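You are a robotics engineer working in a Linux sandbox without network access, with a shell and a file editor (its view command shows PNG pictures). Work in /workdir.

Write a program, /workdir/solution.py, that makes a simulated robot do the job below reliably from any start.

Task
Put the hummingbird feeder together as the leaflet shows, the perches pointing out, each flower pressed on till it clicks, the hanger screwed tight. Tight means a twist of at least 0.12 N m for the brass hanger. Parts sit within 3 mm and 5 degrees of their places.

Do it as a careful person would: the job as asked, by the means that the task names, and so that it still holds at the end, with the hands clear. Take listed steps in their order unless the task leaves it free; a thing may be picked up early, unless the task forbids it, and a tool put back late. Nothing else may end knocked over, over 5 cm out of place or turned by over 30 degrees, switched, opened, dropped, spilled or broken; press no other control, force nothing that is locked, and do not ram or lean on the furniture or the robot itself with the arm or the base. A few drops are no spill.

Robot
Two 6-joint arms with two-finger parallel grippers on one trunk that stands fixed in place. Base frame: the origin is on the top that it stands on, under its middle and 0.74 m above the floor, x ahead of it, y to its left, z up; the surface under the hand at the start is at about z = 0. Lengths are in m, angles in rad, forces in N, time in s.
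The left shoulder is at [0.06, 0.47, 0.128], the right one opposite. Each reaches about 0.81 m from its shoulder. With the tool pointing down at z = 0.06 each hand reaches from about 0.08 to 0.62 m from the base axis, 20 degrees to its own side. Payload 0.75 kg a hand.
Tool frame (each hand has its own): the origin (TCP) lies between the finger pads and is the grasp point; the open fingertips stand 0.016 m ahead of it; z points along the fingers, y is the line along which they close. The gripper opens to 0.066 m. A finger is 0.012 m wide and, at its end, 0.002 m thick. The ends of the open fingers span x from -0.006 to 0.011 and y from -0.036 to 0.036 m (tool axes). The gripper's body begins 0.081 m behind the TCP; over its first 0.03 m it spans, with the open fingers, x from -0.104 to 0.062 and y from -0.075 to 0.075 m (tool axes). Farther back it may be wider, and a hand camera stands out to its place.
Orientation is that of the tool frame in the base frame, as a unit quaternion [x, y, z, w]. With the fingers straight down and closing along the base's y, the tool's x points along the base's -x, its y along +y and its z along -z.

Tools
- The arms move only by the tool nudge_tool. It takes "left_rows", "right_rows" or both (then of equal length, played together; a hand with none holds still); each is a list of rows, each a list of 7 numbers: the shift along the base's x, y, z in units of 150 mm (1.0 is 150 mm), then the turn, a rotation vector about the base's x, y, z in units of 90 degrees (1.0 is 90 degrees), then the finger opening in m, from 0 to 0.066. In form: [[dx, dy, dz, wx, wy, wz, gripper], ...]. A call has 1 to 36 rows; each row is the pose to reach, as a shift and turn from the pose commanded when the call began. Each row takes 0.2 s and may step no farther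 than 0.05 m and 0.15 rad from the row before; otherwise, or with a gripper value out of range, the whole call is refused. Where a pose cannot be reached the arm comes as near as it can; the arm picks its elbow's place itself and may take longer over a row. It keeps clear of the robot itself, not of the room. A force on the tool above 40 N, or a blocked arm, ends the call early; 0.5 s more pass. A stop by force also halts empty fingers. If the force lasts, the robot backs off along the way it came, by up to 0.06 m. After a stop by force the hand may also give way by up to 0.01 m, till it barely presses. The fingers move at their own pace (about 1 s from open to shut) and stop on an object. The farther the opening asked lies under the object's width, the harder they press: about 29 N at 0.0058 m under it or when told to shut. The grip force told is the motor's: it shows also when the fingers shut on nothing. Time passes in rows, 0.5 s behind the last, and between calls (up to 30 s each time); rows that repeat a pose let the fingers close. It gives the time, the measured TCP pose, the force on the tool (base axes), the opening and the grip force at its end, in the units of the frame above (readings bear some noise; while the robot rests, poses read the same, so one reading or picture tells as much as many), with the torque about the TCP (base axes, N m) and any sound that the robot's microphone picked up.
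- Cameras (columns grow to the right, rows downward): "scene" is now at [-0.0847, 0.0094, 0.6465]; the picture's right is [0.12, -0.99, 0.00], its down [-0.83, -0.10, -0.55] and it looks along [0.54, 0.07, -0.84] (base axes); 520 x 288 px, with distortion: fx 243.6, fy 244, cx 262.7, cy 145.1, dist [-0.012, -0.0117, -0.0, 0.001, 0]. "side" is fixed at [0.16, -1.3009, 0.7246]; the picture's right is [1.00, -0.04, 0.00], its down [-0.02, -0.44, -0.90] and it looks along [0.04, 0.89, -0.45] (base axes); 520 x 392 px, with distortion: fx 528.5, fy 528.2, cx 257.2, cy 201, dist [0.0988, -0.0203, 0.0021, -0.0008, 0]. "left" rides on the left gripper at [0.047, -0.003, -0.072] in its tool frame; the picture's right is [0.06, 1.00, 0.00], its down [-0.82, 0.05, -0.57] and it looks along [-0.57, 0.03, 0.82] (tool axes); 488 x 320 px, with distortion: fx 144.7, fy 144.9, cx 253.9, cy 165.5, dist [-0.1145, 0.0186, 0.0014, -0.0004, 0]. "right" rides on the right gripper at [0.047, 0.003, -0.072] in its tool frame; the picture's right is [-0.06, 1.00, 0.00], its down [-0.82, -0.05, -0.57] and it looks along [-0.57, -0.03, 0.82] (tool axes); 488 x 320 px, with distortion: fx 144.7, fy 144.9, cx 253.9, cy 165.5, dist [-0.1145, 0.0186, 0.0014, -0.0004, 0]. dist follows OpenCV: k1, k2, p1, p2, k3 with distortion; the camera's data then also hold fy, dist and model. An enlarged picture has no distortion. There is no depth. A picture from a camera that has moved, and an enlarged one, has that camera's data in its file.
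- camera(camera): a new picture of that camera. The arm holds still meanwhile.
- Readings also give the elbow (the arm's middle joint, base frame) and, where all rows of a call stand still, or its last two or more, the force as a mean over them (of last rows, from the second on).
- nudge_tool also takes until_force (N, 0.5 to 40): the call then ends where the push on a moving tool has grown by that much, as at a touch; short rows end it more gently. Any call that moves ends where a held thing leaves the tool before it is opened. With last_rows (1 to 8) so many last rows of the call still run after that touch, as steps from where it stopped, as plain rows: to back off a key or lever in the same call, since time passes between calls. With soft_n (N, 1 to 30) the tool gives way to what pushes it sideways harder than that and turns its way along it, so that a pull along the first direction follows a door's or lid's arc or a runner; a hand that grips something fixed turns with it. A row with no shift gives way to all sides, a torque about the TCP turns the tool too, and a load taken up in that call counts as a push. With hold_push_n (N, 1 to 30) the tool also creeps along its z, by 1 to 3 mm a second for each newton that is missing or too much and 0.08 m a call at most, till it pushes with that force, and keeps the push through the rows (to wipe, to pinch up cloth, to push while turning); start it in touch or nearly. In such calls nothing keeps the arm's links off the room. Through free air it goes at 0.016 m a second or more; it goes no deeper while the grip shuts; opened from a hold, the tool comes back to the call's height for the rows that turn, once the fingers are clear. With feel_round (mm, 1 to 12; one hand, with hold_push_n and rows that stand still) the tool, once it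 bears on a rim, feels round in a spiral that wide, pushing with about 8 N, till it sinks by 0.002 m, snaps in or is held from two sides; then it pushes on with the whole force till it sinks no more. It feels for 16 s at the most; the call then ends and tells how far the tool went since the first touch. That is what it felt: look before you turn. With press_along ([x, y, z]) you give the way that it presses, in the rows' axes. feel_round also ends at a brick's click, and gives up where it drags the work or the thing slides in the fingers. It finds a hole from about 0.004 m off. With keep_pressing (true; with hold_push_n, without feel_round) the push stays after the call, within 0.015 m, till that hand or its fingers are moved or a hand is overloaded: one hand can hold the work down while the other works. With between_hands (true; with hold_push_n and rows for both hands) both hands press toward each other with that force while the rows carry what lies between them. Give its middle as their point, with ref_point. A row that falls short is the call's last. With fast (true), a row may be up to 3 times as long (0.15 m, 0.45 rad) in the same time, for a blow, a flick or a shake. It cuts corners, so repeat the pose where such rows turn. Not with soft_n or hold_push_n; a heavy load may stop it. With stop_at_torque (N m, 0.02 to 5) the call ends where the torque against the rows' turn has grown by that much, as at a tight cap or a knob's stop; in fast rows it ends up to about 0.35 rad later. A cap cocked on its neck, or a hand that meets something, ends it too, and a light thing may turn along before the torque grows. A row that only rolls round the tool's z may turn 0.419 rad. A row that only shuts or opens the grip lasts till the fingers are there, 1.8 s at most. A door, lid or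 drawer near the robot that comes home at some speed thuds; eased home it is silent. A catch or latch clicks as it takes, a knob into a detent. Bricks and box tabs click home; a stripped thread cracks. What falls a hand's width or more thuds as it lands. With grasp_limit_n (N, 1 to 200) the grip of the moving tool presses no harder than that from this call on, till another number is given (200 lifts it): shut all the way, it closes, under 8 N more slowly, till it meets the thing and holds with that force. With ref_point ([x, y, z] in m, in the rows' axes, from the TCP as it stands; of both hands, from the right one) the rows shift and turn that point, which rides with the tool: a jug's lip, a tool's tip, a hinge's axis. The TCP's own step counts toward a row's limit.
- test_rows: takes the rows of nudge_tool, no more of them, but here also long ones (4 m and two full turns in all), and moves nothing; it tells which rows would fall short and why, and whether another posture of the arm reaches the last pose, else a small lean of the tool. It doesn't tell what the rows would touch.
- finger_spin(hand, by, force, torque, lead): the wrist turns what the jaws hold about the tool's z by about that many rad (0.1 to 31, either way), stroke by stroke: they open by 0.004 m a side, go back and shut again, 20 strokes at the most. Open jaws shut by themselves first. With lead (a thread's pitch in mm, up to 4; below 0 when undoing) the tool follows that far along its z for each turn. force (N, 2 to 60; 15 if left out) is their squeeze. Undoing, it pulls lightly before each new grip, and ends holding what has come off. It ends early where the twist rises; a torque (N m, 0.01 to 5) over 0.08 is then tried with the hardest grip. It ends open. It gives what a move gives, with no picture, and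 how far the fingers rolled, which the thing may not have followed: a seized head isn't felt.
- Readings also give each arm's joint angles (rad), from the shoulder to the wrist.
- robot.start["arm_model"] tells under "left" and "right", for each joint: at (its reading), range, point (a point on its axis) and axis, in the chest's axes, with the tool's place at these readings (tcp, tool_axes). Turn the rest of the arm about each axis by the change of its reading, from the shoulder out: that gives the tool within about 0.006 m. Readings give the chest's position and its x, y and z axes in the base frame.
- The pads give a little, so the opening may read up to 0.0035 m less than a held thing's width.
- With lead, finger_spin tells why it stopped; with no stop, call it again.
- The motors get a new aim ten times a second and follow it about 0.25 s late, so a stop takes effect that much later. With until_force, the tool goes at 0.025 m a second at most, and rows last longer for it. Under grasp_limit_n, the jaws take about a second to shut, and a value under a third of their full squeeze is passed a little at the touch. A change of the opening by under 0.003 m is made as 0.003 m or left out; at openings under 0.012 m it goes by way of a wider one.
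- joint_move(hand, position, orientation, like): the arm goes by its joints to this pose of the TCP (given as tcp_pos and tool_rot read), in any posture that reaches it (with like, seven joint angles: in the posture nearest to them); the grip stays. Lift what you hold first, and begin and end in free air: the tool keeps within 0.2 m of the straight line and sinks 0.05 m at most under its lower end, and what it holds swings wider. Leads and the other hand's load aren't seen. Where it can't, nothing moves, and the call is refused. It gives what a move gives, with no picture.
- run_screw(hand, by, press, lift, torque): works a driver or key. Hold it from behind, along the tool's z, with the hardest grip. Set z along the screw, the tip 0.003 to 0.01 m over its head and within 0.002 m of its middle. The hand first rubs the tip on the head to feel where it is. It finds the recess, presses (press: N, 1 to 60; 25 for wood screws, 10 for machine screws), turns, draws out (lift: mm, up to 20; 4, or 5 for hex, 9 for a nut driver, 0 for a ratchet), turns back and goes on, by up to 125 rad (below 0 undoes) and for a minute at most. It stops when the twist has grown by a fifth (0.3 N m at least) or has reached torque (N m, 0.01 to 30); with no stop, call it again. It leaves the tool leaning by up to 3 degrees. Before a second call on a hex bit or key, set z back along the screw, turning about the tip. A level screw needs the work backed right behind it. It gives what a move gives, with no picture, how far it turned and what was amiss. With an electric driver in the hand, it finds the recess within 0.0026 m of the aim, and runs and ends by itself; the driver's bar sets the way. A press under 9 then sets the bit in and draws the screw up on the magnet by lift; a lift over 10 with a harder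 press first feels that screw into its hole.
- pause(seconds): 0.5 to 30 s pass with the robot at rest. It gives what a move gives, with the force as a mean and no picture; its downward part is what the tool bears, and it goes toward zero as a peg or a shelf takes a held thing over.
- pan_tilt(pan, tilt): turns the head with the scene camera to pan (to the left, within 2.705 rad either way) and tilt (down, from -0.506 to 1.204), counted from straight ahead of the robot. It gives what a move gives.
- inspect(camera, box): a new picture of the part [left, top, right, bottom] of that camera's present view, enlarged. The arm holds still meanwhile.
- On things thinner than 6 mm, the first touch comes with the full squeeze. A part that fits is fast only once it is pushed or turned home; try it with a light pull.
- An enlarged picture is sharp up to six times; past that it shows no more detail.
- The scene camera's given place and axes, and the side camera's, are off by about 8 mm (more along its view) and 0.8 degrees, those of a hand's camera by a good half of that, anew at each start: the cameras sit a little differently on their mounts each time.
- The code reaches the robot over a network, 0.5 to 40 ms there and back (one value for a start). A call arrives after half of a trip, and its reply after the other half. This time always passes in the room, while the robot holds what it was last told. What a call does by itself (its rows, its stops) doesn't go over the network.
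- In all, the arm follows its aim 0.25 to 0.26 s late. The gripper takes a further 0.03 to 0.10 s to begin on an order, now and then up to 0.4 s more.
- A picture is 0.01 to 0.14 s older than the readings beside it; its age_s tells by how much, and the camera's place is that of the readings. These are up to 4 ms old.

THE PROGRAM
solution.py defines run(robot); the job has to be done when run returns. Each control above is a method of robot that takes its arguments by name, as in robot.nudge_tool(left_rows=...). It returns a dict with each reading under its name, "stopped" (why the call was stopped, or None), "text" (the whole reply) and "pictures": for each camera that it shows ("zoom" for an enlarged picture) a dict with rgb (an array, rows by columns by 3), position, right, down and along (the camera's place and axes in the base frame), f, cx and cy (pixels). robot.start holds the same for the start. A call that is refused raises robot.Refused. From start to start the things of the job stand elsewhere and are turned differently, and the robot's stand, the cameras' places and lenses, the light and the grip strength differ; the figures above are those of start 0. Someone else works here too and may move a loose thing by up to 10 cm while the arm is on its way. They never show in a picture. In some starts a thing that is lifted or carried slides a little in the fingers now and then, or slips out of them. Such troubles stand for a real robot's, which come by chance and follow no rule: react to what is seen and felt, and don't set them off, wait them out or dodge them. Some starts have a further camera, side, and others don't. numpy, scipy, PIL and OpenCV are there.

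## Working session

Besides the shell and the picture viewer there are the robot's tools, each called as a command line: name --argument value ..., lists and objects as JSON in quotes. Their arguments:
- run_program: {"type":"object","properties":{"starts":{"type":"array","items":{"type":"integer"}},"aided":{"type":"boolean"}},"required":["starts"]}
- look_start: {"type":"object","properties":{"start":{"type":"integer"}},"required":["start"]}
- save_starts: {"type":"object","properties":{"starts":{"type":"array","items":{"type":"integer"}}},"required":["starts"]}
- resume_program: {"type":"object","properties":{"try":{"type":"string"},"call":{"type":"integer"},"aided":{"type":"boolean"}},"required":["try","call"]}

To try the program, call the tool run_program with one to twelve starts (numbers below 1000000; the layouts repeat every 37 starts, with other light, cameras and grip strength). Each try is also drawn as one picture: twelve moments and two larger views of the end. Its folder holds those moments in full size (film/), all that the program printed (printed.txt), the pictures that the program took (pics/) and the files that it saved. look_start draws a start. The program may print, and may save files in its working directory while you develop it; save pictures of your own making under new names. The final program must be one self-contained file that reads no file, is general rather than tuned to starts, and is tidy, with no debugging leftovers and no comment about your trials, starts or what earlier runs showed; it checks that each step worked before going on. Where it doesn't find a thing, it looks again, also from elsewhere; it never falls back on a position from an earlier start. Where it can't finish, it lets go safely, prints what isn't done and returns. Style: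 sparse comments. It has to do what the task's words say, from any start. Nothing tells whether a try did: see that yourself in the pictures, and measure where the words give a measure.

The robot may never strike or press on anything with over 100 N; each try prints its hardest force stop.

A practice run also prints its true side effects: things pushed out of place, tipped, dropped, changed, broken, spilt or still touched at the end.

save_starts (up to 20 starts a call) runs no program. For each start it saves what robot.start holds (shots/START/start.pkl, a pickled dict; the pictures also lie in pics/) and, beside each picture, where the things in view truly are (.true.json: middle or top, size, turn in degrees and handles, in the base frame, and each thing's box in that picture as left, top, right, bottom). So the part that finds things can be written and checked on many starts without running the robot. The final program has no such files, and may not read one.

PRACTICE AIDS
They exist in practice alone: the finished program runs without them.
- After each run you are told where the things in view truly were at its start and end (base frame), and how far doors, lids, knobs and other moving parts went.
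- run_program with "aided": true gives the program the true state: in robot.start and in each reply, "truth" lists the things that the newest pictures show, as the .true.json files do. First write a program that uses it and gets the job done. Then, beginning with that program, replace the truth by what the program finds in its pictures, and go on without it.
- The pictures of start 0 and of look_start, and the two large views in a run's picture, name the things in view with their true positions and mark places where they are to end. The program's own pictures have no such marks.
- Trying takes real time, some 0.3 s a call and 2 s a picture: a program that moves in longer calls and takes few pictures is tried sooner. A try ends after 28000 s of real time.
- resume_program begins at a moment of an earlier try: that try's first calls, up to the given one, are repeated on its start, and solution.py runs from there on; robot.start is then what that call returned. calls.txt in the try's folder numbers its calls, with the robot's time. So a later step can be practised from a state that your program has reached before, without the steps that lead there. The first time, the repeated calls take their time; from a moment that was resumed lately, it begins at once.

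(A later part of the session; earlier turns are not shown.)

```bash
cd /workdir && cat src/f_arm.py src/g_sight.py
```

```text
DOWN = np.diag([-1.0, 1.0, -1.0])
ROW_UNITS = np.array([150] * 3 + [np.pi / 2] * 3)
STIFFNESS = np.array([200, 200, 200, 100, 100, 50])
NOTHING = np.zeros((0, 3))


class Trouble(Exception):
    """A step went wrong in a way that a fresh attempt may mend."""


def downward(p, yaw, tilt=0.0):
    """A tool pose with the camera on the side `yaw`; a tilt above 0 lowers the camera."""
    return pose(p, rot(Z * (yaw + np.pi)) @ rot(-Y * tilt) @ DOWN)


def camera_side(T):
    return bearing(T[:3, 1]) + np.pi / 2


def backed(T, by):
    return T @ pose(-Z * by)


class Arm:
    """One arm, moved in true poses: zero errors and the friction of its joints are made up for."""

    def __init__(self, robot, hand):
        self.robot, self.hand = robot, hand
        self.chain = Chain(robot.start, hand)
        self.shoulder = flat(self.chain.points[0])
        self.lens = Picture(robot.start["pictures"][hand])
        self.told_mount = inv(read_pose(robot.start, hand)) @ self.lens.place
        self.mount = self.told_mount
        self.offsets = np.zeros(6)
        self.snaps, self.parked, self.known = 0, False, False
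        self.note(robot.start)
        self.opening, self.load = min(self.gap, 66), None
        self.aim, self.way = self.q.copy(), np.zeros(6)
        self.play = np.array([7, 9, 7, 3, 3, 3]) * 1e-3
        self.doubt = np.tile(np.diag([15e-3, 4e-3]) ** 2, (6, 1, 1))

    def note(self, reply):
        self.reply = reply
        told = np.array(reply[self.hand + "_joint angles"])[JOINTS]
        q = self.chain.refine(read_pose(reply, self.hand), told)
        self.q = told if q is None else q
        self.gap = reply[self.hand + "_finger_gap"] * 1000
        self.force = np.array(reply[self.hand + "_contact_force"])
        self.snaps += bool(re.search(r"heard:.*(snap|click)", reply["text"]))

    def forget_aim(self):
        self.aim = self.q.copy()
        self.doubt[:, 0, 0] += 15e-3 ** 2

    @property
    def tool(self):
        return self.chain.forward(self.q + self.offsets)

    def joints_for(self, T):
        q = self.chain.inverse(T)
        return q - self.offsets if q is not None and self.chain.allows(q - self.offsets) else None

    def strain(self, T):
        """How awkward a pose is: 0 at ease, about 1 with the arm stretched or the wrist at its end."""
        q = self.joints_for(T)
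        return np.inf if q is None else ramp(self.chain.slack(q), 18, 0) + ramp(abs(q[5]), 2.6, 3.0)

    def rows(self, aims):
        start = self.chain.forward(self.aim)
        return {self.hand + "_rows": [[*twist(start, self.chain.forward(q)) / ROW_UNITS, self.opening / 1000]
                                      for q in aims]}

    def send(self, aims, **options):
        """Command these joint angles, one after the other. Gives the reason if the robot stopped."""
        self.parked, steps = False, [self.aim]
        for q in aims:
            step = twist(self.chain.forward(steps[-1]), self.chain.forward(q))
            n = int(max(norm(step[:3]) / 45, norm(step[3:]) / 0.135)) + 1
            steps += list(np.linspace(steps[-1], q, n + 1)[1:])
        for first in range(1, len(steps), 24):
            part = steps[first:first + 24]
            self.note(self.robot.nudge_tool(**self.rows(part), **options))
            self.aim = part[-1].copy()
            if self.reply["stopped"] or "out of reach" in self.reply["text"] or norm(self.aim - self.q) > 0.25:
                self.forget_aim()
                return self.reply["stopped"] or "it fell short"

    def follow(self, path, free=True):
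        """Run through joint angles, leading each joint by its play. In free air, learn from where it ends."""
        aims, last, aim, began = [], self.q, self.aim, self.q
        for q in path:
            moves = np.abs(q - last) > 8e-4
            self.way = np.where(moves, np.sign(q - last), self.way)
            aim = np.where(moves, q + self.way * self.play, aim)
            last = np.where(moves, q, last)
            aims.append(aim)
        stopped = self.send(aims)
        if stopped:
            raise Trouble(f"the {self.hand} arm was stopped: {stopped}")
        if free:
            self.learn(began)

    def learn(self, began):
        """A Kalman step for each joint: how far off the aim is, and how wide the play."""
        far = norm(self.q - began)
        for j, P in enumerate(self.doubt):
            P += np.diag([0.04 * far + 5e-4, 3e-4]) ** 2
            h = np.array([1, self.way[j]])
            miss = self.aim[j] - self.q[j] - self.way[j] * self.play[j]
            if abs(self.q[j] - began[j]) < 1e-3 and -2 * self.play[j] < miss * self.way[j] < 0:
                continue
            gain = P @ h / (h @ P @ h + (2.5e-3 + min(0.02 * far, 4e-3)) ** 2)
            P -= np.outer(gain, h @ P)
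            self.aim[j] -= gain[0] * miss
            self.play[j] = np.clip(self.play[j] + gain[1] * miss, 1e-3, 0.03)

    def limber(self):
        """Rock all joints to and fro to learn their play."""
        middle = self.q
        for side in (1, -1, 1, -1, 1, -1):
            self.follow([middle + side * np.array([6, 6, -6, 6, 6, 6]) * s for s in (5e-4, 1.5e-3)])

    def line(self, goal, q0, step):
        """Joint angles along a straight line of the tool's point."""
        q1 = self.joints_for(goal)
        if q1 is None:
            raise Trouble(f"the {self.hand} arm cannot reach {goal[:3, 3].round()}")
        turns = [self.chain.forward(q0 + (q1 - q0) * s + self.offsets) for s in np.linspace(0, 1, 9)]
        turned = 8 * max(norm(twist(A, B)[3:]) for A, B in zip(turns, turns[1:]))
        p0 = turns[0][:3, 3]
        n = int(max(norm(goal[:3, 3] - p0) / step, turned / 0.12)) + 1
        path = []
        for s in np.arange(1, n + 1) / n:
            q = q0 + (q1 - q0) * s + self.offsets
            on_line = self.chain.refine(pose(p0 + (goal[:3, 3] - p0) * s, self.chain.forward(q)[:3, :3]), q)
            path.append((q if on_line is None else on_line) - self.offsets)
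        return path

    def legs(self, goals, step):
        legs = []
        for goal in goals:
            legs.append(self.line(goal, legs[-1][-1] if legs else self.q, step))
        return legs

    def glide(self, path, free=True):
        before = path[-2] if len(path) > 1 else self.q
        if norm(path[-1] - before) > 0.03:
            path = path[:-1] + [path[-1] + unit(before - path[-1]) * 0.012, path[-1]]
        self.follow(path, free)

    def move(self, *goals, step=35.0, free=True):
        self.glide(sum(self.legs(goals, step), []), free)

    def within_reach(self, T, about=None):
        """T, leant toward the middle of the arm's range and turned off the wrist's end as far as it takes."""
        about = T[:3, 3] if about is None else about
        axis = unit(np.cross(about - self.shoulder, Z)) * np.sign(norm(flat(about) - self.shoulder) - 330)
        for lean, spin in itertools.product(range(0, 60, 5), (0, 15, -15)):
            leant = swung(swung(T, Z * spin * DEG, about), axis * lean * DEG, about)
            if self.joints_for(leant) is not None:
                return leant
        return T

    def miss(self, goal):
        return goal[:3, 3] - self.tool[:3, 3]

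    def settle(self, goal, within=0.5, tries=4):
        for _ in range(tries):
            if norm(self.miss(goal) * [1, 1, 0.5]) < within:
                break
            self.move(goal)

    def press(self, force):
        """Bear straight down: each joint's aim is set off by its share of the force."""
        lead = self.chain.jacobian(self.q + self.offsets)[1][2] / 1000 * -force / STIFFNESS
        self.follow([self.q + lead * share for share in (0.7, 1, 1)], free=False)

    def grip(self, opening):
        self.opening = float(np.clip(opening, 0, 66))
        self.send([self.aim])

    def lowest(self, T):
        low = apply(T, corners(round(self.gap)))[:, 2].min()
        return min(low, self.load.kind.lowest(T @ self.load.H)) if self.load else low

    def room(self, T, points):
        """How far the hand and its load stay from these points."""
        P = apply(inv(T), points)
        room = gripper(round(max(self.gap, self.opening))).distance(P)
        return min(room, self.load.kind.bounds.distance(apply(inv(self.load.H), P))) if self.load else room

    def clearance(self, T, gap):
        """Roughly how far the hand stays from the room that the robot keeps free round the arm's foot and the post."""
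        balls = np.array([(0, side * y, z, r) for side in (-1, 1)
                          for y, z, r in ((gap / 2 + 5, -20, 26), (gap / 2 + 2, -67, 46), (57, -91, 37))]
                         + [(57, 0, -90, 25), (-90, 0, -118, 32), (0, 0, -155, 35), (0, 0, -210, 35)])
        P = apply(T, balls[:, :3])
        body = ((self.shoulder, 30, 109), (self.shoulder, 124, 46), (0, 30, 46), (0, 600, 14))
        return min((np.hypot(norm(flat(P) - foot), np.maximum(P[:, 2] - top, 0)) - radius - balls[:, 3]).min()
                   for foot, top, radius in body)

    def hindered(self, path):
        """The numbers of those joint angles at which the arm would meet the robot's body."""
        if all(self.clearance(self.chain.forward(q + self.offsets), self.opening) > 35 for q in path):
            return []
        if abs(self.gap - self.opening) > 3 and not self.load:
            self.grip(self.opening)
        picked = np.unique(np.linspace(0, len(path) - 1, 24).round().astype(int))
        text = self.robot.test_rows(**self.rows([path[k] for k in picked]))["text"]
        short = re.search(r"fall short: rows? ([\d, ]+)", text)
        return [picked[int(k) - 1] for k in re.findall(r"\d+", short[1])] if short else []

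    def admits(self, *poses):
        """Whether the arm can take these poses in turn, and the last one with some way to spare."""
        p = flat(poses[-1][:3, 3])
        body = min((self.shoulder, 0 * p), key=lambda centre: norm(centre - p))
        qs = [self.joints_for(T) for T in (*poses, pose(7 * unit(body - p) - 2 * Z) @ poses[-1])]
        if any(q is None for q in qs) or any(self.clearance(T, self.opening) < -4 for T in poses):
            return False
        return all(k < 3 for k in self.hindered(list(np.linspace(self.q, qs[0], 5)[1:-1]) + qs))

    def routes(self, goal):
        for height in (52, 80, 110, 140, 180):
            ends = [self.within_reach(raised(T, max(0, height - self.lowest(T)))) for T in (self.tool, goal)]
            yield ends
            if min(T[0, 3] for T in ends) < 260:
                out = [self.within_reach(pose(X * max(0, 260 - T[0, 3])) @ T) for T in ends]
                yield [ends[0], *out, ends[1]]

    def travel(self, goal, tall=NOTHING):
        """Up, across and down, by the lowest route that passes the points of the tall things."""
        fallback, least = None, min(8, *(self.clearance(T, self.opening) - 2 for T in (self.tool, goal)))
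        for stops in self.routes(goal):
            try:
                legs = self.legs(stops + [goal], 40)
            except Trouble:
                continue
            across = np.array(sum(legs[1:-1], legs[0][-1:]))
            poses = [self.chain.forward(q + self.offsets) for q in (*across, *(across[1:] + across[:-1]) / 2)]
            if all(map(self.chain.allows, across[1:-1])) and all(
                    self.lowest(T) > 44 and self.room(T, tall) > 11 and self.clearance(T, self.opening) > least
                    for T in poses):
                fallback = sum(legs, [])
                if not self.hindered(fallback):
                    break
        if fallback is None:
            raise Trouble(f"the {self.hand} arm finds no way to {goal[:3, 3].round()}")
        self.glide(fallback)

    def park(self, tall=NOTHING):
        if not self.parked:
            self.travel(downward([270, 560 * np.sign(self.shoulder[1]), 200], np.pi), tall)
            self.parked = True

    def view(self, pic, T):
        """The picture as taken from the tool pose T."""
        pic.tool, pic.place, pic.hidden = T, T @ self.mount, [(fingers(round(self.gap)), T)]
        return pic

    def picture(self, P):
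        """An enlarged picture of the hand's camera that takes in these points."""
        uv = self.lens.project(apply(inv(self.tool @ self.mount), P))
        pic = enlarged(self.robot, self.hand, self.lens, uv)
        q = self.chain.refine(pic.place @ inv(self.told_mount), self.q)
        pic.q = self.q if q is None else q
        return self.view(pic, self.chain.forward(pic.q + self.offsets))

    def facing(self, point, distance, yaw, tilt=0.0, lean=15 * DEG):
        """The tool pose from which the camera sees a point `lean` off the fingers' direction."""
        T = downward((0, 0, 0), yaw, tilt)
        seen = self.mount[:3, 3] + distance * np.array([-np.sin(lean), 0, np.cos(lean)])
        return self.within_reach(pose(point - apply(T, seen)) @ T, point)
TABLE = ((20, -500), (510, 520))
# The ring in which a part's colour should show, and the one in which it should not.
BLOTS = {BASIN: (0, 64, 99, 101), COVER: (0, 68, 85, 95), GASKET: (61, 72, 42, 52), MOAT: (0, 22, 45, 55),
         FLOWER: (0, 15, 45, 55), PERCH: (0, 9, 45, 55), GUARD: (0, 7, 17, 23), HANGER: (0, 10, 45, 55)}


class TopView:
    """Pictures redrawn as if seen from straight above, at the height of the parts."""

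    STEP = 1.5

    def __init__(self, pics, low, high, z=15.0):
        self.low = np.array(low[:2], float)
        grid = np.meshgrid(*(np.arange(a, b, self.STEP) for a, b in zip(low[:2], high[:2])), indexing="ij")
        self.P = np.stack([*grid, np.full(grid[0].shape, z)], -1)
        self.smooth, self.tints = np.full(self.P.shape, (115, 130, 120), np.float32), {}
        P = self.P.reshape(-1, 3)
        for pic in pics:
            uv = pic.pixels(P)
            seen = pic.shows(uv, 1)
            seen[seen] = np.isinf(pic.depth(P[seen], pic.hidden, 3.5))
            seen = seen.reshape(grid[0].shape)
            self.smooth[seen] = sample(pic.smooth, uv.reshape(*seen.shape, 2))[seen]

    def pixels(self, P):
        return ((P[..., :2] - self.low) / self.STEP)[..., ::-1]

    def ring(self, inner, outer):
        s = np.arange(-int(outer / self.STEP), int(outer / self.STEP) + 1) * self.STEP
        r = np.hypot(*np.meshgrid(s, s))
        return ((r >= inner) & (r <= outer)).astype(np.uint8)

    def mean(self, image, inner, outer):
        ring = self.ring(inner, outer)
        return cv2.filter2D(image, -1, ring / ring.sum(), borderType=cv2.BORDER_REPLICATE)

    def heights(self):
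        things = cv2.morphologyEx(ramp(clutter(self), 0.3, 0.7), cv2.MORPH_OPEN, self.ring(0, 2))
        return cv2.dilate(np.maximum(10 * tint(self, "wood"), 36 * things), self.ring(0, 14))

    def distances(self, taken):
        return np.minimum(cv2.distanceTransform((~taken).astype(np.uint8), cv2.DIST_L2, 5), 1e3) * self.STEP

    def spots(self, kind, count=8):
        """Where a part of this kind may be, the likeliest place first."""
        own, sizes = tint(self, "slate" if kind is GUARD else kind.colour), BLOTS[kind]
        if sizes[1] < 30:
            large = self.distances(own < 0.4) > sizes[1] + 13
            own = own * (self.distances(large) > sizes[1] + 22)
        outside = cv2.dilate(self.mean(own, 0, 5), self.ring(*sizes[2:])) if kind is BASIN else self.mean(own, *sizes[2:])
        likely = (self.mean(own, *sizes[:2]) - outside) * (self.P[..., 0] < 500 - sizes[1])
        if kind is HANGER:
            loop = self.mean(own, 10, 15) - self.mean(own, 0, 8.5) - self.mean(own, 19, 24)
            likely *= 0.3 + ramp(cv2.dilate(loop, self.ring(44, 62)), 0.2, 0.45)
        for body, radius in (((0, 0, 0), 65), ((60, 470, 0), 100), ((60, -470, 0), 100)):
            likely[norm(flat(self.P) - body) < radius] = 0
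        found = []
        while len(found) < count and likely.max() > 0.1:
            found.append(self.P.reshape(-1, 3)[likely.argmax()])
            likely[norm(self.P - found[-1]) < max(1.7 * sizes[1], 20)] = 0
        return found


def clutter(pic):
    return np.max([tint(pic, name) for name in ("red", "yellow", "brass", "green", "teal", "blue", "dark", "brown")], 0)


def attitudes(kind):
    """The ways a part may lie, each with a handicap for being unlikely and the degrees that it may be off."""
    def all_round(count, tip=0, spin=0, handicap=0.0, period=360, spread=12):
        R = rot(Y * tip * DEG) @ rot(Z * spin * DEG)
        return [(rot(Z * DEG * period * k / count) @ R, handicap, spread) for k in range(count)]

    if kind is PERCH:
        ways = [(0, 0, 0), (20, 0, 0.02), (-22, 0, 0.02), (20, 90, 0.02), (20, -90, 0.02), (-157, 0, 0.06),
                (50, 0, 0.08), (75, 0, 0.08), (-55, 0, 0.08), (-90, 0, 0.08), (70, 90, 0.08), (70, -90, 0.08)]
        return sum((all_round(24, *way) for way in ways), [])
    if kind is FLOWER:
        return (all_round(5, period=72, spread=2) + all_round(5, 180, 0, 0.05, 72, 2) + all_round(20, 77, 0, 0.02)
                + all_round(20, 72, 36, 0.02) + all_round(12, 25, 0, 0.08) + all_round(12, 50, 0, 0.06)
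                + all_round(12, 105, 0, 0.06))
    if kind is GUARD:
        return (all_round(1, spread=2) + all_round(1, 180, 0, 0.05, spread=2) + all_round(20, 78, 0, 0.03)
                + all_round(12, 35, 0, 0.12) + all_round(12, 112, 0, 0.1))
    if kind is HANGER:
        return sum((all_round(36, 93, spin) for spin in (0, 45, 90, 135)), all_round(8, period=180, spread=2))
    if kind is MOAT:
        return all_round(1, spread=4) + all_round(6, 168, 0, 0.08) + all_round(16, 82, 0, 0.08) + all_round(8, 25, 0, 0.06)
    return all_round(1, spread=5) + all_round(8, 22, 0, 0.06)


def by_holes(pic, W):
    """The cover's pose, turned so that its holes lie where it is least red."""
    holes = np.array([46 * heading(k * np.pi / 2) + 4 * heading(j * np.pi / 3) + 9.5 * Z for k in range(4) for j in range(6)])
    turned = [W @ turn(Z * a * DEG) for a in range(-44, 46, 2)]
    return min(turned, key=lambda V: sample(pic.smooth[..., 0] - pic.smooth[..., 1], pic.pixels(apply(V, holes))[None]).sum())


def worth(fit):
    return fit.score + 0.4 * fit.inner


def polish(pics, kind, W, prior, reach=3.0):
    fit = Fit(pics, kind.model, W, np.clip(reach * pics[0].scale(W[:3, 3]), 6, 18), prior)
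    if kind is COVER:
        W = fit.W = by_holes(pics[0], fit.W)
    return Fit(pics, kind.model, fit.W, 6, prior, W)


def guesses(pic, kind, at, floors):
    """Poses that a part whose bulk shows at a point may have, each with its prior and handicap."""
    trials, uv = [], pic.pixels(at)
    for floor, (R, handicap, spread) in itertools.product(floors, attitudes(kind)):
        W = pose(R=R)
        height = apply(W, kind.mark)[2] - kind.lowest(W) + floor
        W, score = slide(pic, kind.model, pose(pic.ground(uv, height)[0] - R @ kind.mark, R), 11 * pic.scale(at))
        trials.append((score - handicap + 0.15 * (spread < 6), handicap, spread, W))
    found, tried = [], []
    for score, handicap, spread, W in sorted(trials, key=lambda trial: -trial[0]):
        if len(tried) == 10 or score < 0.12:
            break
        if sum(angle(W[:3, 2], V[:3, 2]) < 0.4 for V in tried) < 3:
            tried.append(W)
            prior = trust(10, [spread, spread, 12], at=kind.mark)
            fit = polish([pic], kind, W, prior)
            if fit.score > 0.58 and fit.share > 0.4:
                found.append((worth(fit) - handicap, fit.W, prior, handicap))
    return [guess[1:] for guess in sorted(found, key=lambda guess: -guess[0])[:6]]


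def triangulated(pics, kind, W):
    """W, moved along the first picture's line of sight to where the second one shows the part."""
    V = slide(pics[1], kind.model, W, 13 * pics[1].scale(W[:3, 3]))[0]
    a, b = apply(W, kind.mark), apply(V, kind.mark)
    u, v = unit(a - pics[0].place[:3, 3]), unit(b - pics[1].place[:3, 3])
    return pose(u * np.linalg.lstsq(np.column_stack([u, -v]), b - a, rcond=None)[0][0]) @ W


def identify(pics, kind, guessed):
    """The guess that suits two pictures best, fitted to both, or None."""
    fits = []
    for W, prior, handicap in guessed:
        for start in (W, triangulated(pics, kind, W)):
            fit = polish(pics, kind, start, prior)
            if fit.score > 0.66 and kind.lowest(fit.W) > -6:
                fits.append((worth(fit) - handicap, fit))
    return max(fits, key=lambda pair: pair[0])[1] if fits else None


def follow_part(pic, kind, W):
    """A part's fit near a pose that was seen before. Its height and lean are taken to be much the same."""
    prior = trust([10, 10, 0.5], [1.5, 1.5, 12], W[:3, :3].T, kind.mark)
    slid = slide(pic, kind.model, W, 7 * pic.scale(W[:3, 3]))[0]
    return max((polish([pic], kind, start, prior, 2.0) for start in (W, raised(slid, W[2, 3] - slid[2, 3]))), key=worth)


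def follow_basin(pic, model, W):
    """The basin's fit, with what is on it, near a pose that was seen before."""
    def fitted(start, degrees=0):
        prior, start = trust([8, 8, 4], [0.4, 0.4, 5]), start @ turn(Z * degrees * DEG)
        rough = Fit([pic], model, start, np.clip(4 * pic.scale(W[:3, 3]), 8, 18), prior)
        return Fit([pic], model, rough.W, 5, prior, start)

    best = fitted(W)
    if best.score < 0.85:
        slid = slide(pic, model, W, 16 * pic.scale(W[:3, 3]))[0]
        best = max([best] + [fitted(slid, degrees) for degrees in (0, -6, 6)], key=worth)
    return best


def search_basin(pic, model, at, yaw):
    """The basin's fit about a point, however it is turned."""
    starts = [slide(pic, model, pose(flat(at), rot(Z * (yaw + a * DEG))), 25 * pic.scale(at)) for a in range(-40, 46, 5)]
    starts = sorted(starts, key=lambda start: -start[1])[:3]
    return max((follow_basin(pic, model, W) for W, _ in starts), key=worth)


def fit_load(pic, load):
    """The held part's fit. The jaws leave it free only to slide along their faces and to swing about their line."""
    kind, W = load.kind, pic.tool @ load.H
    line = load.H[:3, :3].T @ Y
    loose = kind is FLOWER
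    prior = trust([2, 1 if loose else 0.3, 1.5], [4 if loose else 1, 4, 1 if kind is PERCH else 10],
                  frame(Z, np.cross(line, Z)), load.point)
    reach = np.clip(2.5 * pic.scale(W[:3, 3]), 8, 20)
    best = Fit([pic], kind.model, W, reach, prior)
    if worth(best) < 1.0:
        moves = [(0, 0, 0, a) for a in (-12, 12, -25, 25, -42, 42)] + [(3, 0, 0, 0), (-3, 0, 0, 0), (0, 0, 3.5, 0)]
        for *shift, degrees in moves:
            start = swung(pose(pic.tool[:3, :3] @ shift) @ W, pic.tool[:3, 1] * degrees * DEG, apply(W, load.point))
            fit = Fit([pic], kind.model, Fit([pic], kind.model, start, reach, prior).W, 8, prior)
            best = fit if worth(fit) > worth(best) + 0.06 else best
    return best
```

```bash
cd /workdir && cat src/h_calibrate.py src/i_plan.py
```

```text
def fit_fingers(arm, pics):
    """The fingers' fit in the camera's axes, which tells where the camera sits on the hand."""
    seen = [copy.copy(pic) for pic in pics]
    for pic in seen:
        pic.place, pic.hidden = np.eye(4), []
    model, told = fingers(arm.gap), inv(arm.told_mount)
    starts = [slide(seen[0], model, nudged(told, [0, 0, dz, 0, 0, 0]), seen[0].f / 12)[0] for dz in (-4, 0, 4)]
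    return max((Fit(seen, model, W, 12, trust(5, 0.4), told) for W in starts + [inv(arm.mount)]), key=lambda f: f.score)


def solve_offsets(arm, sights, guess):
    """Zero errors of the joints, and the basin's pose, from how the camera saw the basin in several postures."""
    def basin(x):
        return pose([x[6], x[7], 0]) @ guess @ turn(Z * x[8] * DEG)

    def misfit(x):
        out = [x[:6] / 3, x[6:] / [10, 10, 3]]
        for q, seen, root in sights:
            camera = arm.chain.forward(q + x[:6] * DEG) @ arm.mount
            out.append(root @ difference(seen, inv(camera) @ basin(x)))
        return np.concatenate(out)

    x = least_squares(misfit, np.r_[arm.offsets / DEG, 0, 0, 0], loss="soft_l1", f_scale=2).x
    arm.offsets = x[:6] * DEG
    return basin(x), norm(misfit(x)[9:].reshape(-1, 6))


def whitening(fit):
    spread = np.linalg.inv(fit.weights + trust(50, 20)) * 4 + np.linalg.inv(trust(0.3, 0.12))
    return np.linalg.cholesky(np.linalg.inv(spread)).T


def sight_basin(pic, basin, sure):
    """The bare basin's fit from an arm whose errors are not yet known."""
    W = slide(pic, BASIN.model, basin, pic.f * (0.05 if sure else 0.2))[0]
    rough = [Fit([pic], BASIN.model, W @ turn(Z * a * DEG), 16, trust(20, 3)) for a in ((0,) if sure > 2 else (0, -6, 6))]
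    return max((Fit([pic], BASIN.model, fit.W, 6, trust(20, 3)) for fit in rough), key=lambda fit: fit.score)


def calibrate(arm, guess):
    """Learn the arm's errors by looking at the basin from all round. Gives the basin's pose."""
    pics, sights, basin, mounted = [], [], guess, False
    home = bearing(arm.shoulder - guess[:3, 3])
    views = ((300, 0, 0), (240, 0, 22), (240, 50, -22), (235, 100, 0), (330, 40, 0), (240, -30, -22), (235, -90, 15))
    arm.opening = 66
    for count, (distance, yaw, tilt) in enumerate(views, 1):
        middle = apply(basin, BASIN.mark)
        T = arm.facing(middle, distance, home + yaw * DEG, tilt * DEG, 26 * DEG)
        if not arm.admits(T):
            continue
        arm.move(T)
        tips = apply(arm.tool, [(x, y, z) for x in (-5, 20) for y in (-48, 48) for z in (15, -10)])
        pics.append(arm.picture(np.vstack([ball(middle, 105 if sights else 150), tips])))
        if len(pics) in (1, 3) or count == len(views):
            fit = fit_fingers(arm, pics)
            if fit.score > 0.5:
                arm.mount, mounted = inv(fit.W), True
        pic = arm.view(pics[-1], pics[-1].tool)
        fit = sight_basin(pic, basin, len(sights))
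        if fit.score > 0.6:
            sights.append((pic.q, inv(pic.place) @ fit.W, whitening(fit)))
            basin, misfits = solve_offsets(arm, sights, guess)
    if len(sights) < 5 or not mounted or np.sort(misfits)[-2] > 8:
        arm.offsets = np.zeros(6)
        raise Trouble(f"the views of the {arm.hand} hand do not agree")
    arm.limber()
    arm.known = True
    return basin
class Grasp:
    """A part between the jaws. H is its pose in the tool's axes; `skew` is what the closing jaws will turn away."""

    def __init__(self, kind, hold, H, skew=np.eye(4)):
        self.kind, self.hold, self.H, self.skew = kind, hold, H, skew
        self.pads = TIPS - Z * hold.depth
        self.point = apply(inv(H), self.pads)
        self.opening = min(66, round(hold.width + 12))

    def tool(self, W):
        return W @ inv(self.H) @ self.skew


@functools.lru_cache(None)
def grips(kind):
    """Tool poses, in a part's axes, in which the hand meets it only at a hold, each with a penalty."""
    found = []
    for hold in kind.holds:
        for side, pitch in itertools.product(hold.sides, range(-168, 181, 12)):
            G = downward(hold.point, side * DEG, pitch * DEG) @ pose(Z * hold.depth - TIPS)
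            if gripper(hold.width + 2).distance(apply(inv(G), kind.points)) > -0.1:
                found.append((hold, G, hold.sides[side] + abs(pitch) / 30))
    return found


@functools.lru_cache(None)
def probes(gap):
    """Points on the ends of the fingers, and on the rest of the hand."""
    P = gripper(gap).points()
    return P[P[:, 2] > -12][::2], P[(P[:, 2] < -25) & (P[:, 2] > -140)][::9]


def body_cost(arm, top, T, gap):
    """How near the hand comes to the things on the table, to the leaflet behind them and to the robot."""
    P = apply(T, probes(gap)[1])
    clearance = arm.clearance(T, gap)
    if P[:, 2].min() < 6 or clearance < -4:
        return np.inf
    things = np.clip(sample(top.heights, top.pixels(P)[None])[0] + 10 - P[:, 2], 0, 30).max() / 6
    leaflet = max(0, (P[:, 0] - 0.5 * P[:, 2]).max() - 455) / 15
    return things + leaflet + 2.5 * ramp(clearance, 20, -4)


class Surroundings:
    """The heights of what a picture shows round a part."""

    def __init__(self, pic, kind, W):
        floor = kind.lowest(W)
        self.pic, self.table = pic, floor if floor < 5 else floor - 10 if floor < 15 else 0
        grid = np.stack(np.meshgrid(np.arange(0, pic.width, 2), np.arange(0, pic.height, 2)), -1)
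        far = pic.depth(pic.ground(grid, 0), pic.hidden + [(kind.model, W)], 1.8).reshape(grid.shape[:2])
        other = cv2.resize(np.isinf(far).astype(np.float32), (pic.width, pic.height))
        self.heights = self.table + np.maximum(10 * tint(pic, "wood"), 32 * ramp(clutter(pic), 0.3, 0.7)) * other

    def cost(self, T, grasp):
        P = apply(T, np.vstack([probes(gap)[0] for gap in (grasp.opening, grasp.opening - 9)]))
        sunk = np.clip(sample(self.heights, self.pic.pixels(P)[None])[0] + 1 - P[:, 2], 0, 8)
        return np.sort(sunk)[-16:].mean() / 2.5


def ranked_grasps(arm, top, pic, kind, W):
    """All ways to grip a part where it lies: their costs, their numbers among its grips, and the grasps."""
    around, level = Surroundings(pic, kind, W), bearing(W[:3, :3].T @ Z)
    spins, skews = level + np.arange(24) * 15 * DEG, [(0, 0)]
    if kind is PERCH:
        spins, skews = [0], list(itertools.product((0, -13, 13), (0, -20, 20)))
    elif kind is FLOWER:
        spins = np.r_[spins, (18 + 36 * np.arange(10)) * DEG]
    found = []
    for (number, (hold, G, cost)), spin, skew in itertools.product(enumerate(grips(kind)), spins, skews):
        H, pads = inv(turn(Z * spin) @ G), TIPS - Z * hold.depth
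        askew = swung(np.eye(4), np.array([skew[0], 0, skew[1]]) * DEG, pads)
        T = W @ inv(H) @ askew
        tilt, roll = angle(T[:3, 2], -Z), abs(T[2, 1])
        short = max(0, around.table + 1.2 - apply(T, corners(round(hold.width)))[:, 2].min()) if tilt < 1 else np.inf
        if short > 0.7 * hold.depth:
            continue
        grasp = Grasp(kind, hold, pose(Z * short / np.cos(tilt)) @ H, askew)
        T = grasp.tool(W)
        cost += tilt / 1.5 + 2 * roll + short / 3 + norm(np.array(skew)) / 16
        cost += abs(wrap(camera_side(T) - camera_side(arm.tool))) / 8
        if kind is FLOWER:
            cost += abs(wrap(spin / DEG - 18, 36)) / 36
        found.append((cost + around.cost(T, grasp) + body_cost(arm, top, T, grasp.opening), number, grasp))
    return sorted((entry for entry in found if np.isfinite(entry[0])), key=lambda entry: entry[0])


def placement(arm, grasp, basin, seats, solid):
    """The best pose on a free seat, in the basin's axes, for a part in this grasp, or None."""
    kind, options = grasp.kind, []
    if kind is HANGER and angle(grasp.H[:3, 2], -Z) > 7 * DEG:
        return None
    for seat, k in itertools.product(seats, range(kind.spins)):
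        goal = seat @ turn(Z * 2 * np.pi * k / kind.spins)
        T = basin @ goal @ inv(grasp.H)
        if angle(T[:3, 2], -Z) > 58 * DEG or apply(T, corners(grasp.opening))[:, 2].min() < 4:
            continue
        cost = abs(wrap(camera_side(T) - camera_side(arm.tool))) / 6 + norm(flat(T[:3, 3]) - arm.shoulder) / 150
        options.append((cost - 0.6 * heading(camera_side(T)) @ unit(flat(basin[:3, 3] - T[:3, 3]) + 20 * Z), goal, T))
    best = (np.inf, None)
    for cost, goal, T in sorted(options, key=lambda option: option[0]):
        if cost < best[0]:
            P = apply(inv(T), solid)
            tips, body = (gripper(round(grasp.hold.width + 3)).distance(P[(P[:, 2] > -12) == end]) for end in (True, False))
            cost += ramp(body, 12, 3) * 2 + arm.strain(raised(T, kind.clear)) if tips > 0 and body > 3 else np.inf
            if cost < best[0] and arm.admits(raised(T, kind.clear), T):
                best = (cost, goal)
    return best[1]


def free_spot(arm, top, basin):
    """A level, empty place where this arm works at ease."""
    wood = tint(top, "wood") > 0.5
    taken = cv2.morphologyEx((clutter(top) > 0.5).astype(np.uint8), cv2.MORPH_OPEN, top.ring(0, 2)) > 0
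    wood = cv2.medianBlur(wood.astype(np.uint8), 9) > 0
    room = np.minimum(np.minimum(np.maximum(top.distances(wood), top.distances(~wood)), 55) + 25, top.distances(taken))
    P = flat(top.P)
    for middle in top.spots(GASKET, 1):
        room = np.minimum(room, norm(P - flat(middle)) - 70)
    room = np.min([room, norm(P - flat(basin[:3, 3])) - 135, norm(P) - 150, 450 - P[..., 0], P[..., 0] - 120,
                   480 - np.abs(P[..., 1])], 0)
    room -= np.maximum(np.abs(norm(P - arm.shoulder) - 330) - 50, 0) / 3
    best = np.unravel_index(room.argmax(), room.shape)
    return P[best] + Z * 10 * wood[best]


def set_down_pose(arm, top, grasp, spot, solid, lying=False):
    """A tool pose that puts the part down at a spot: upright if that can be, else on its side. Or None."""
    kind, options = grasp.kind, []
    for degrees in range(-48, 57):
        T = downward((0, 0, 0), 0, degrees * DEG)
        T = pose(flat(spot - apply(T @ grasp.H, kind.mark)) + Z * (spot[2] - kind.lowest(T @ grasp.H))) @ T
        lean, P = angle((T @ grasp.H)[:3, 2], Z) / DEG, apply(T, corners(grasp.opening))
        if P[:, 2].min() > spot[2] + 0.5 and P[corners(grasp.opening)[:, 2] < -30, 2].min() > spot[2] + 5:
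            options.append((lean if lean < 5 and not lying else 10 + abs(lean - (93 if kind is HANGER else 82)), T))
    cost, T = min(options, key=lambda option: option[0], default=(np.inf, None))
    if cost > 22:
        return None

    def awkward(T):
        turning = abs(wrap(camera_side(T) - camera_side(arm.tool))) / 6
        return body_cost(arm, top, T, grasp.opening) + arm.strain(raised(T, 60)) + turning + abs(
            wrap(camera_side(T) - bearing(arm.shoulder - spot))) / 4

    for T in sorted((swung(T, Z * k * 20 * DEG, spot) for k in range(18)), key=awkward)[:6]:
        if gripper(grasp.opening).distance(apply(inv(T), solid)) > 12 and arm.admits(raised(T, 60), T):
            return T


def basin_site(arms, top, seen):
    """Where the basin, now at `seen` in the top view, has room for its perches and both arms reach all over it."""
    taken = np.maximum(clutter(top), tint(top, "wood")) * (norm(flat(top.P - seen[:3, 3])) > 62) > 0.5
    room = top.distances(cv2.morphologyEx(taken.astype(np.uint8), cv2.MORPH_OPEN, top.ring(0, 3)) > 0)
    limb = [(0, 0), (35, 0), (30, 30), (62, 0), (50, 50), (68, 25), (68, -25), (85, 20), (85, -20), (100, 0),
            (114, 0), (114, 24), (114, -24)]
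    footprint = np.vstack([apply(T, [(x, y, 0) for x, y in limb]) for T in QUARTERS])

    def cost(W):
        p = flat(W[:3, 3])
        gaps = sample(room, top.pixels(apply(W, footprint))[None])[0]
        crowded = 3 * ramp(gaps.min(), 22, 4) + (gaps < 4).sum() + 2 * ramp(gaps, 40, 10).mean()
        far = sum(max(0, norm(p - arm.shoulder) - easy) / 35 for arm, easy in zip(arms, (465, 505)))
        wrist = ramp(abs(wrap(bearing(W[:, 0]) - bearing(arms[0].shoulder - p), np.pi / 2)), 25 * DEG, 12 * DEG)
        post = ramp(min(norm(flat(apply(W @ T, 185 * X))) for T in QUARTERS), 125, 70)
        return crowded + far + wrist + 2 * post

    yaws = bearing(seen[:, 0]) + np.arange(-45, 46, 7.5) * DEG
    best = min((pose([x, y, 0], rot(Z * yaw)) for x in range(180, 350, 10) for y in range(-70, 150, 10) for yaw in yaws),
               key=lambda W: cost(W) + norm(flat(W[:3, 3] - seen[:3, 3])) / 1000)
    return best if cost(best) < cost(seen) - 0.6 else None
```

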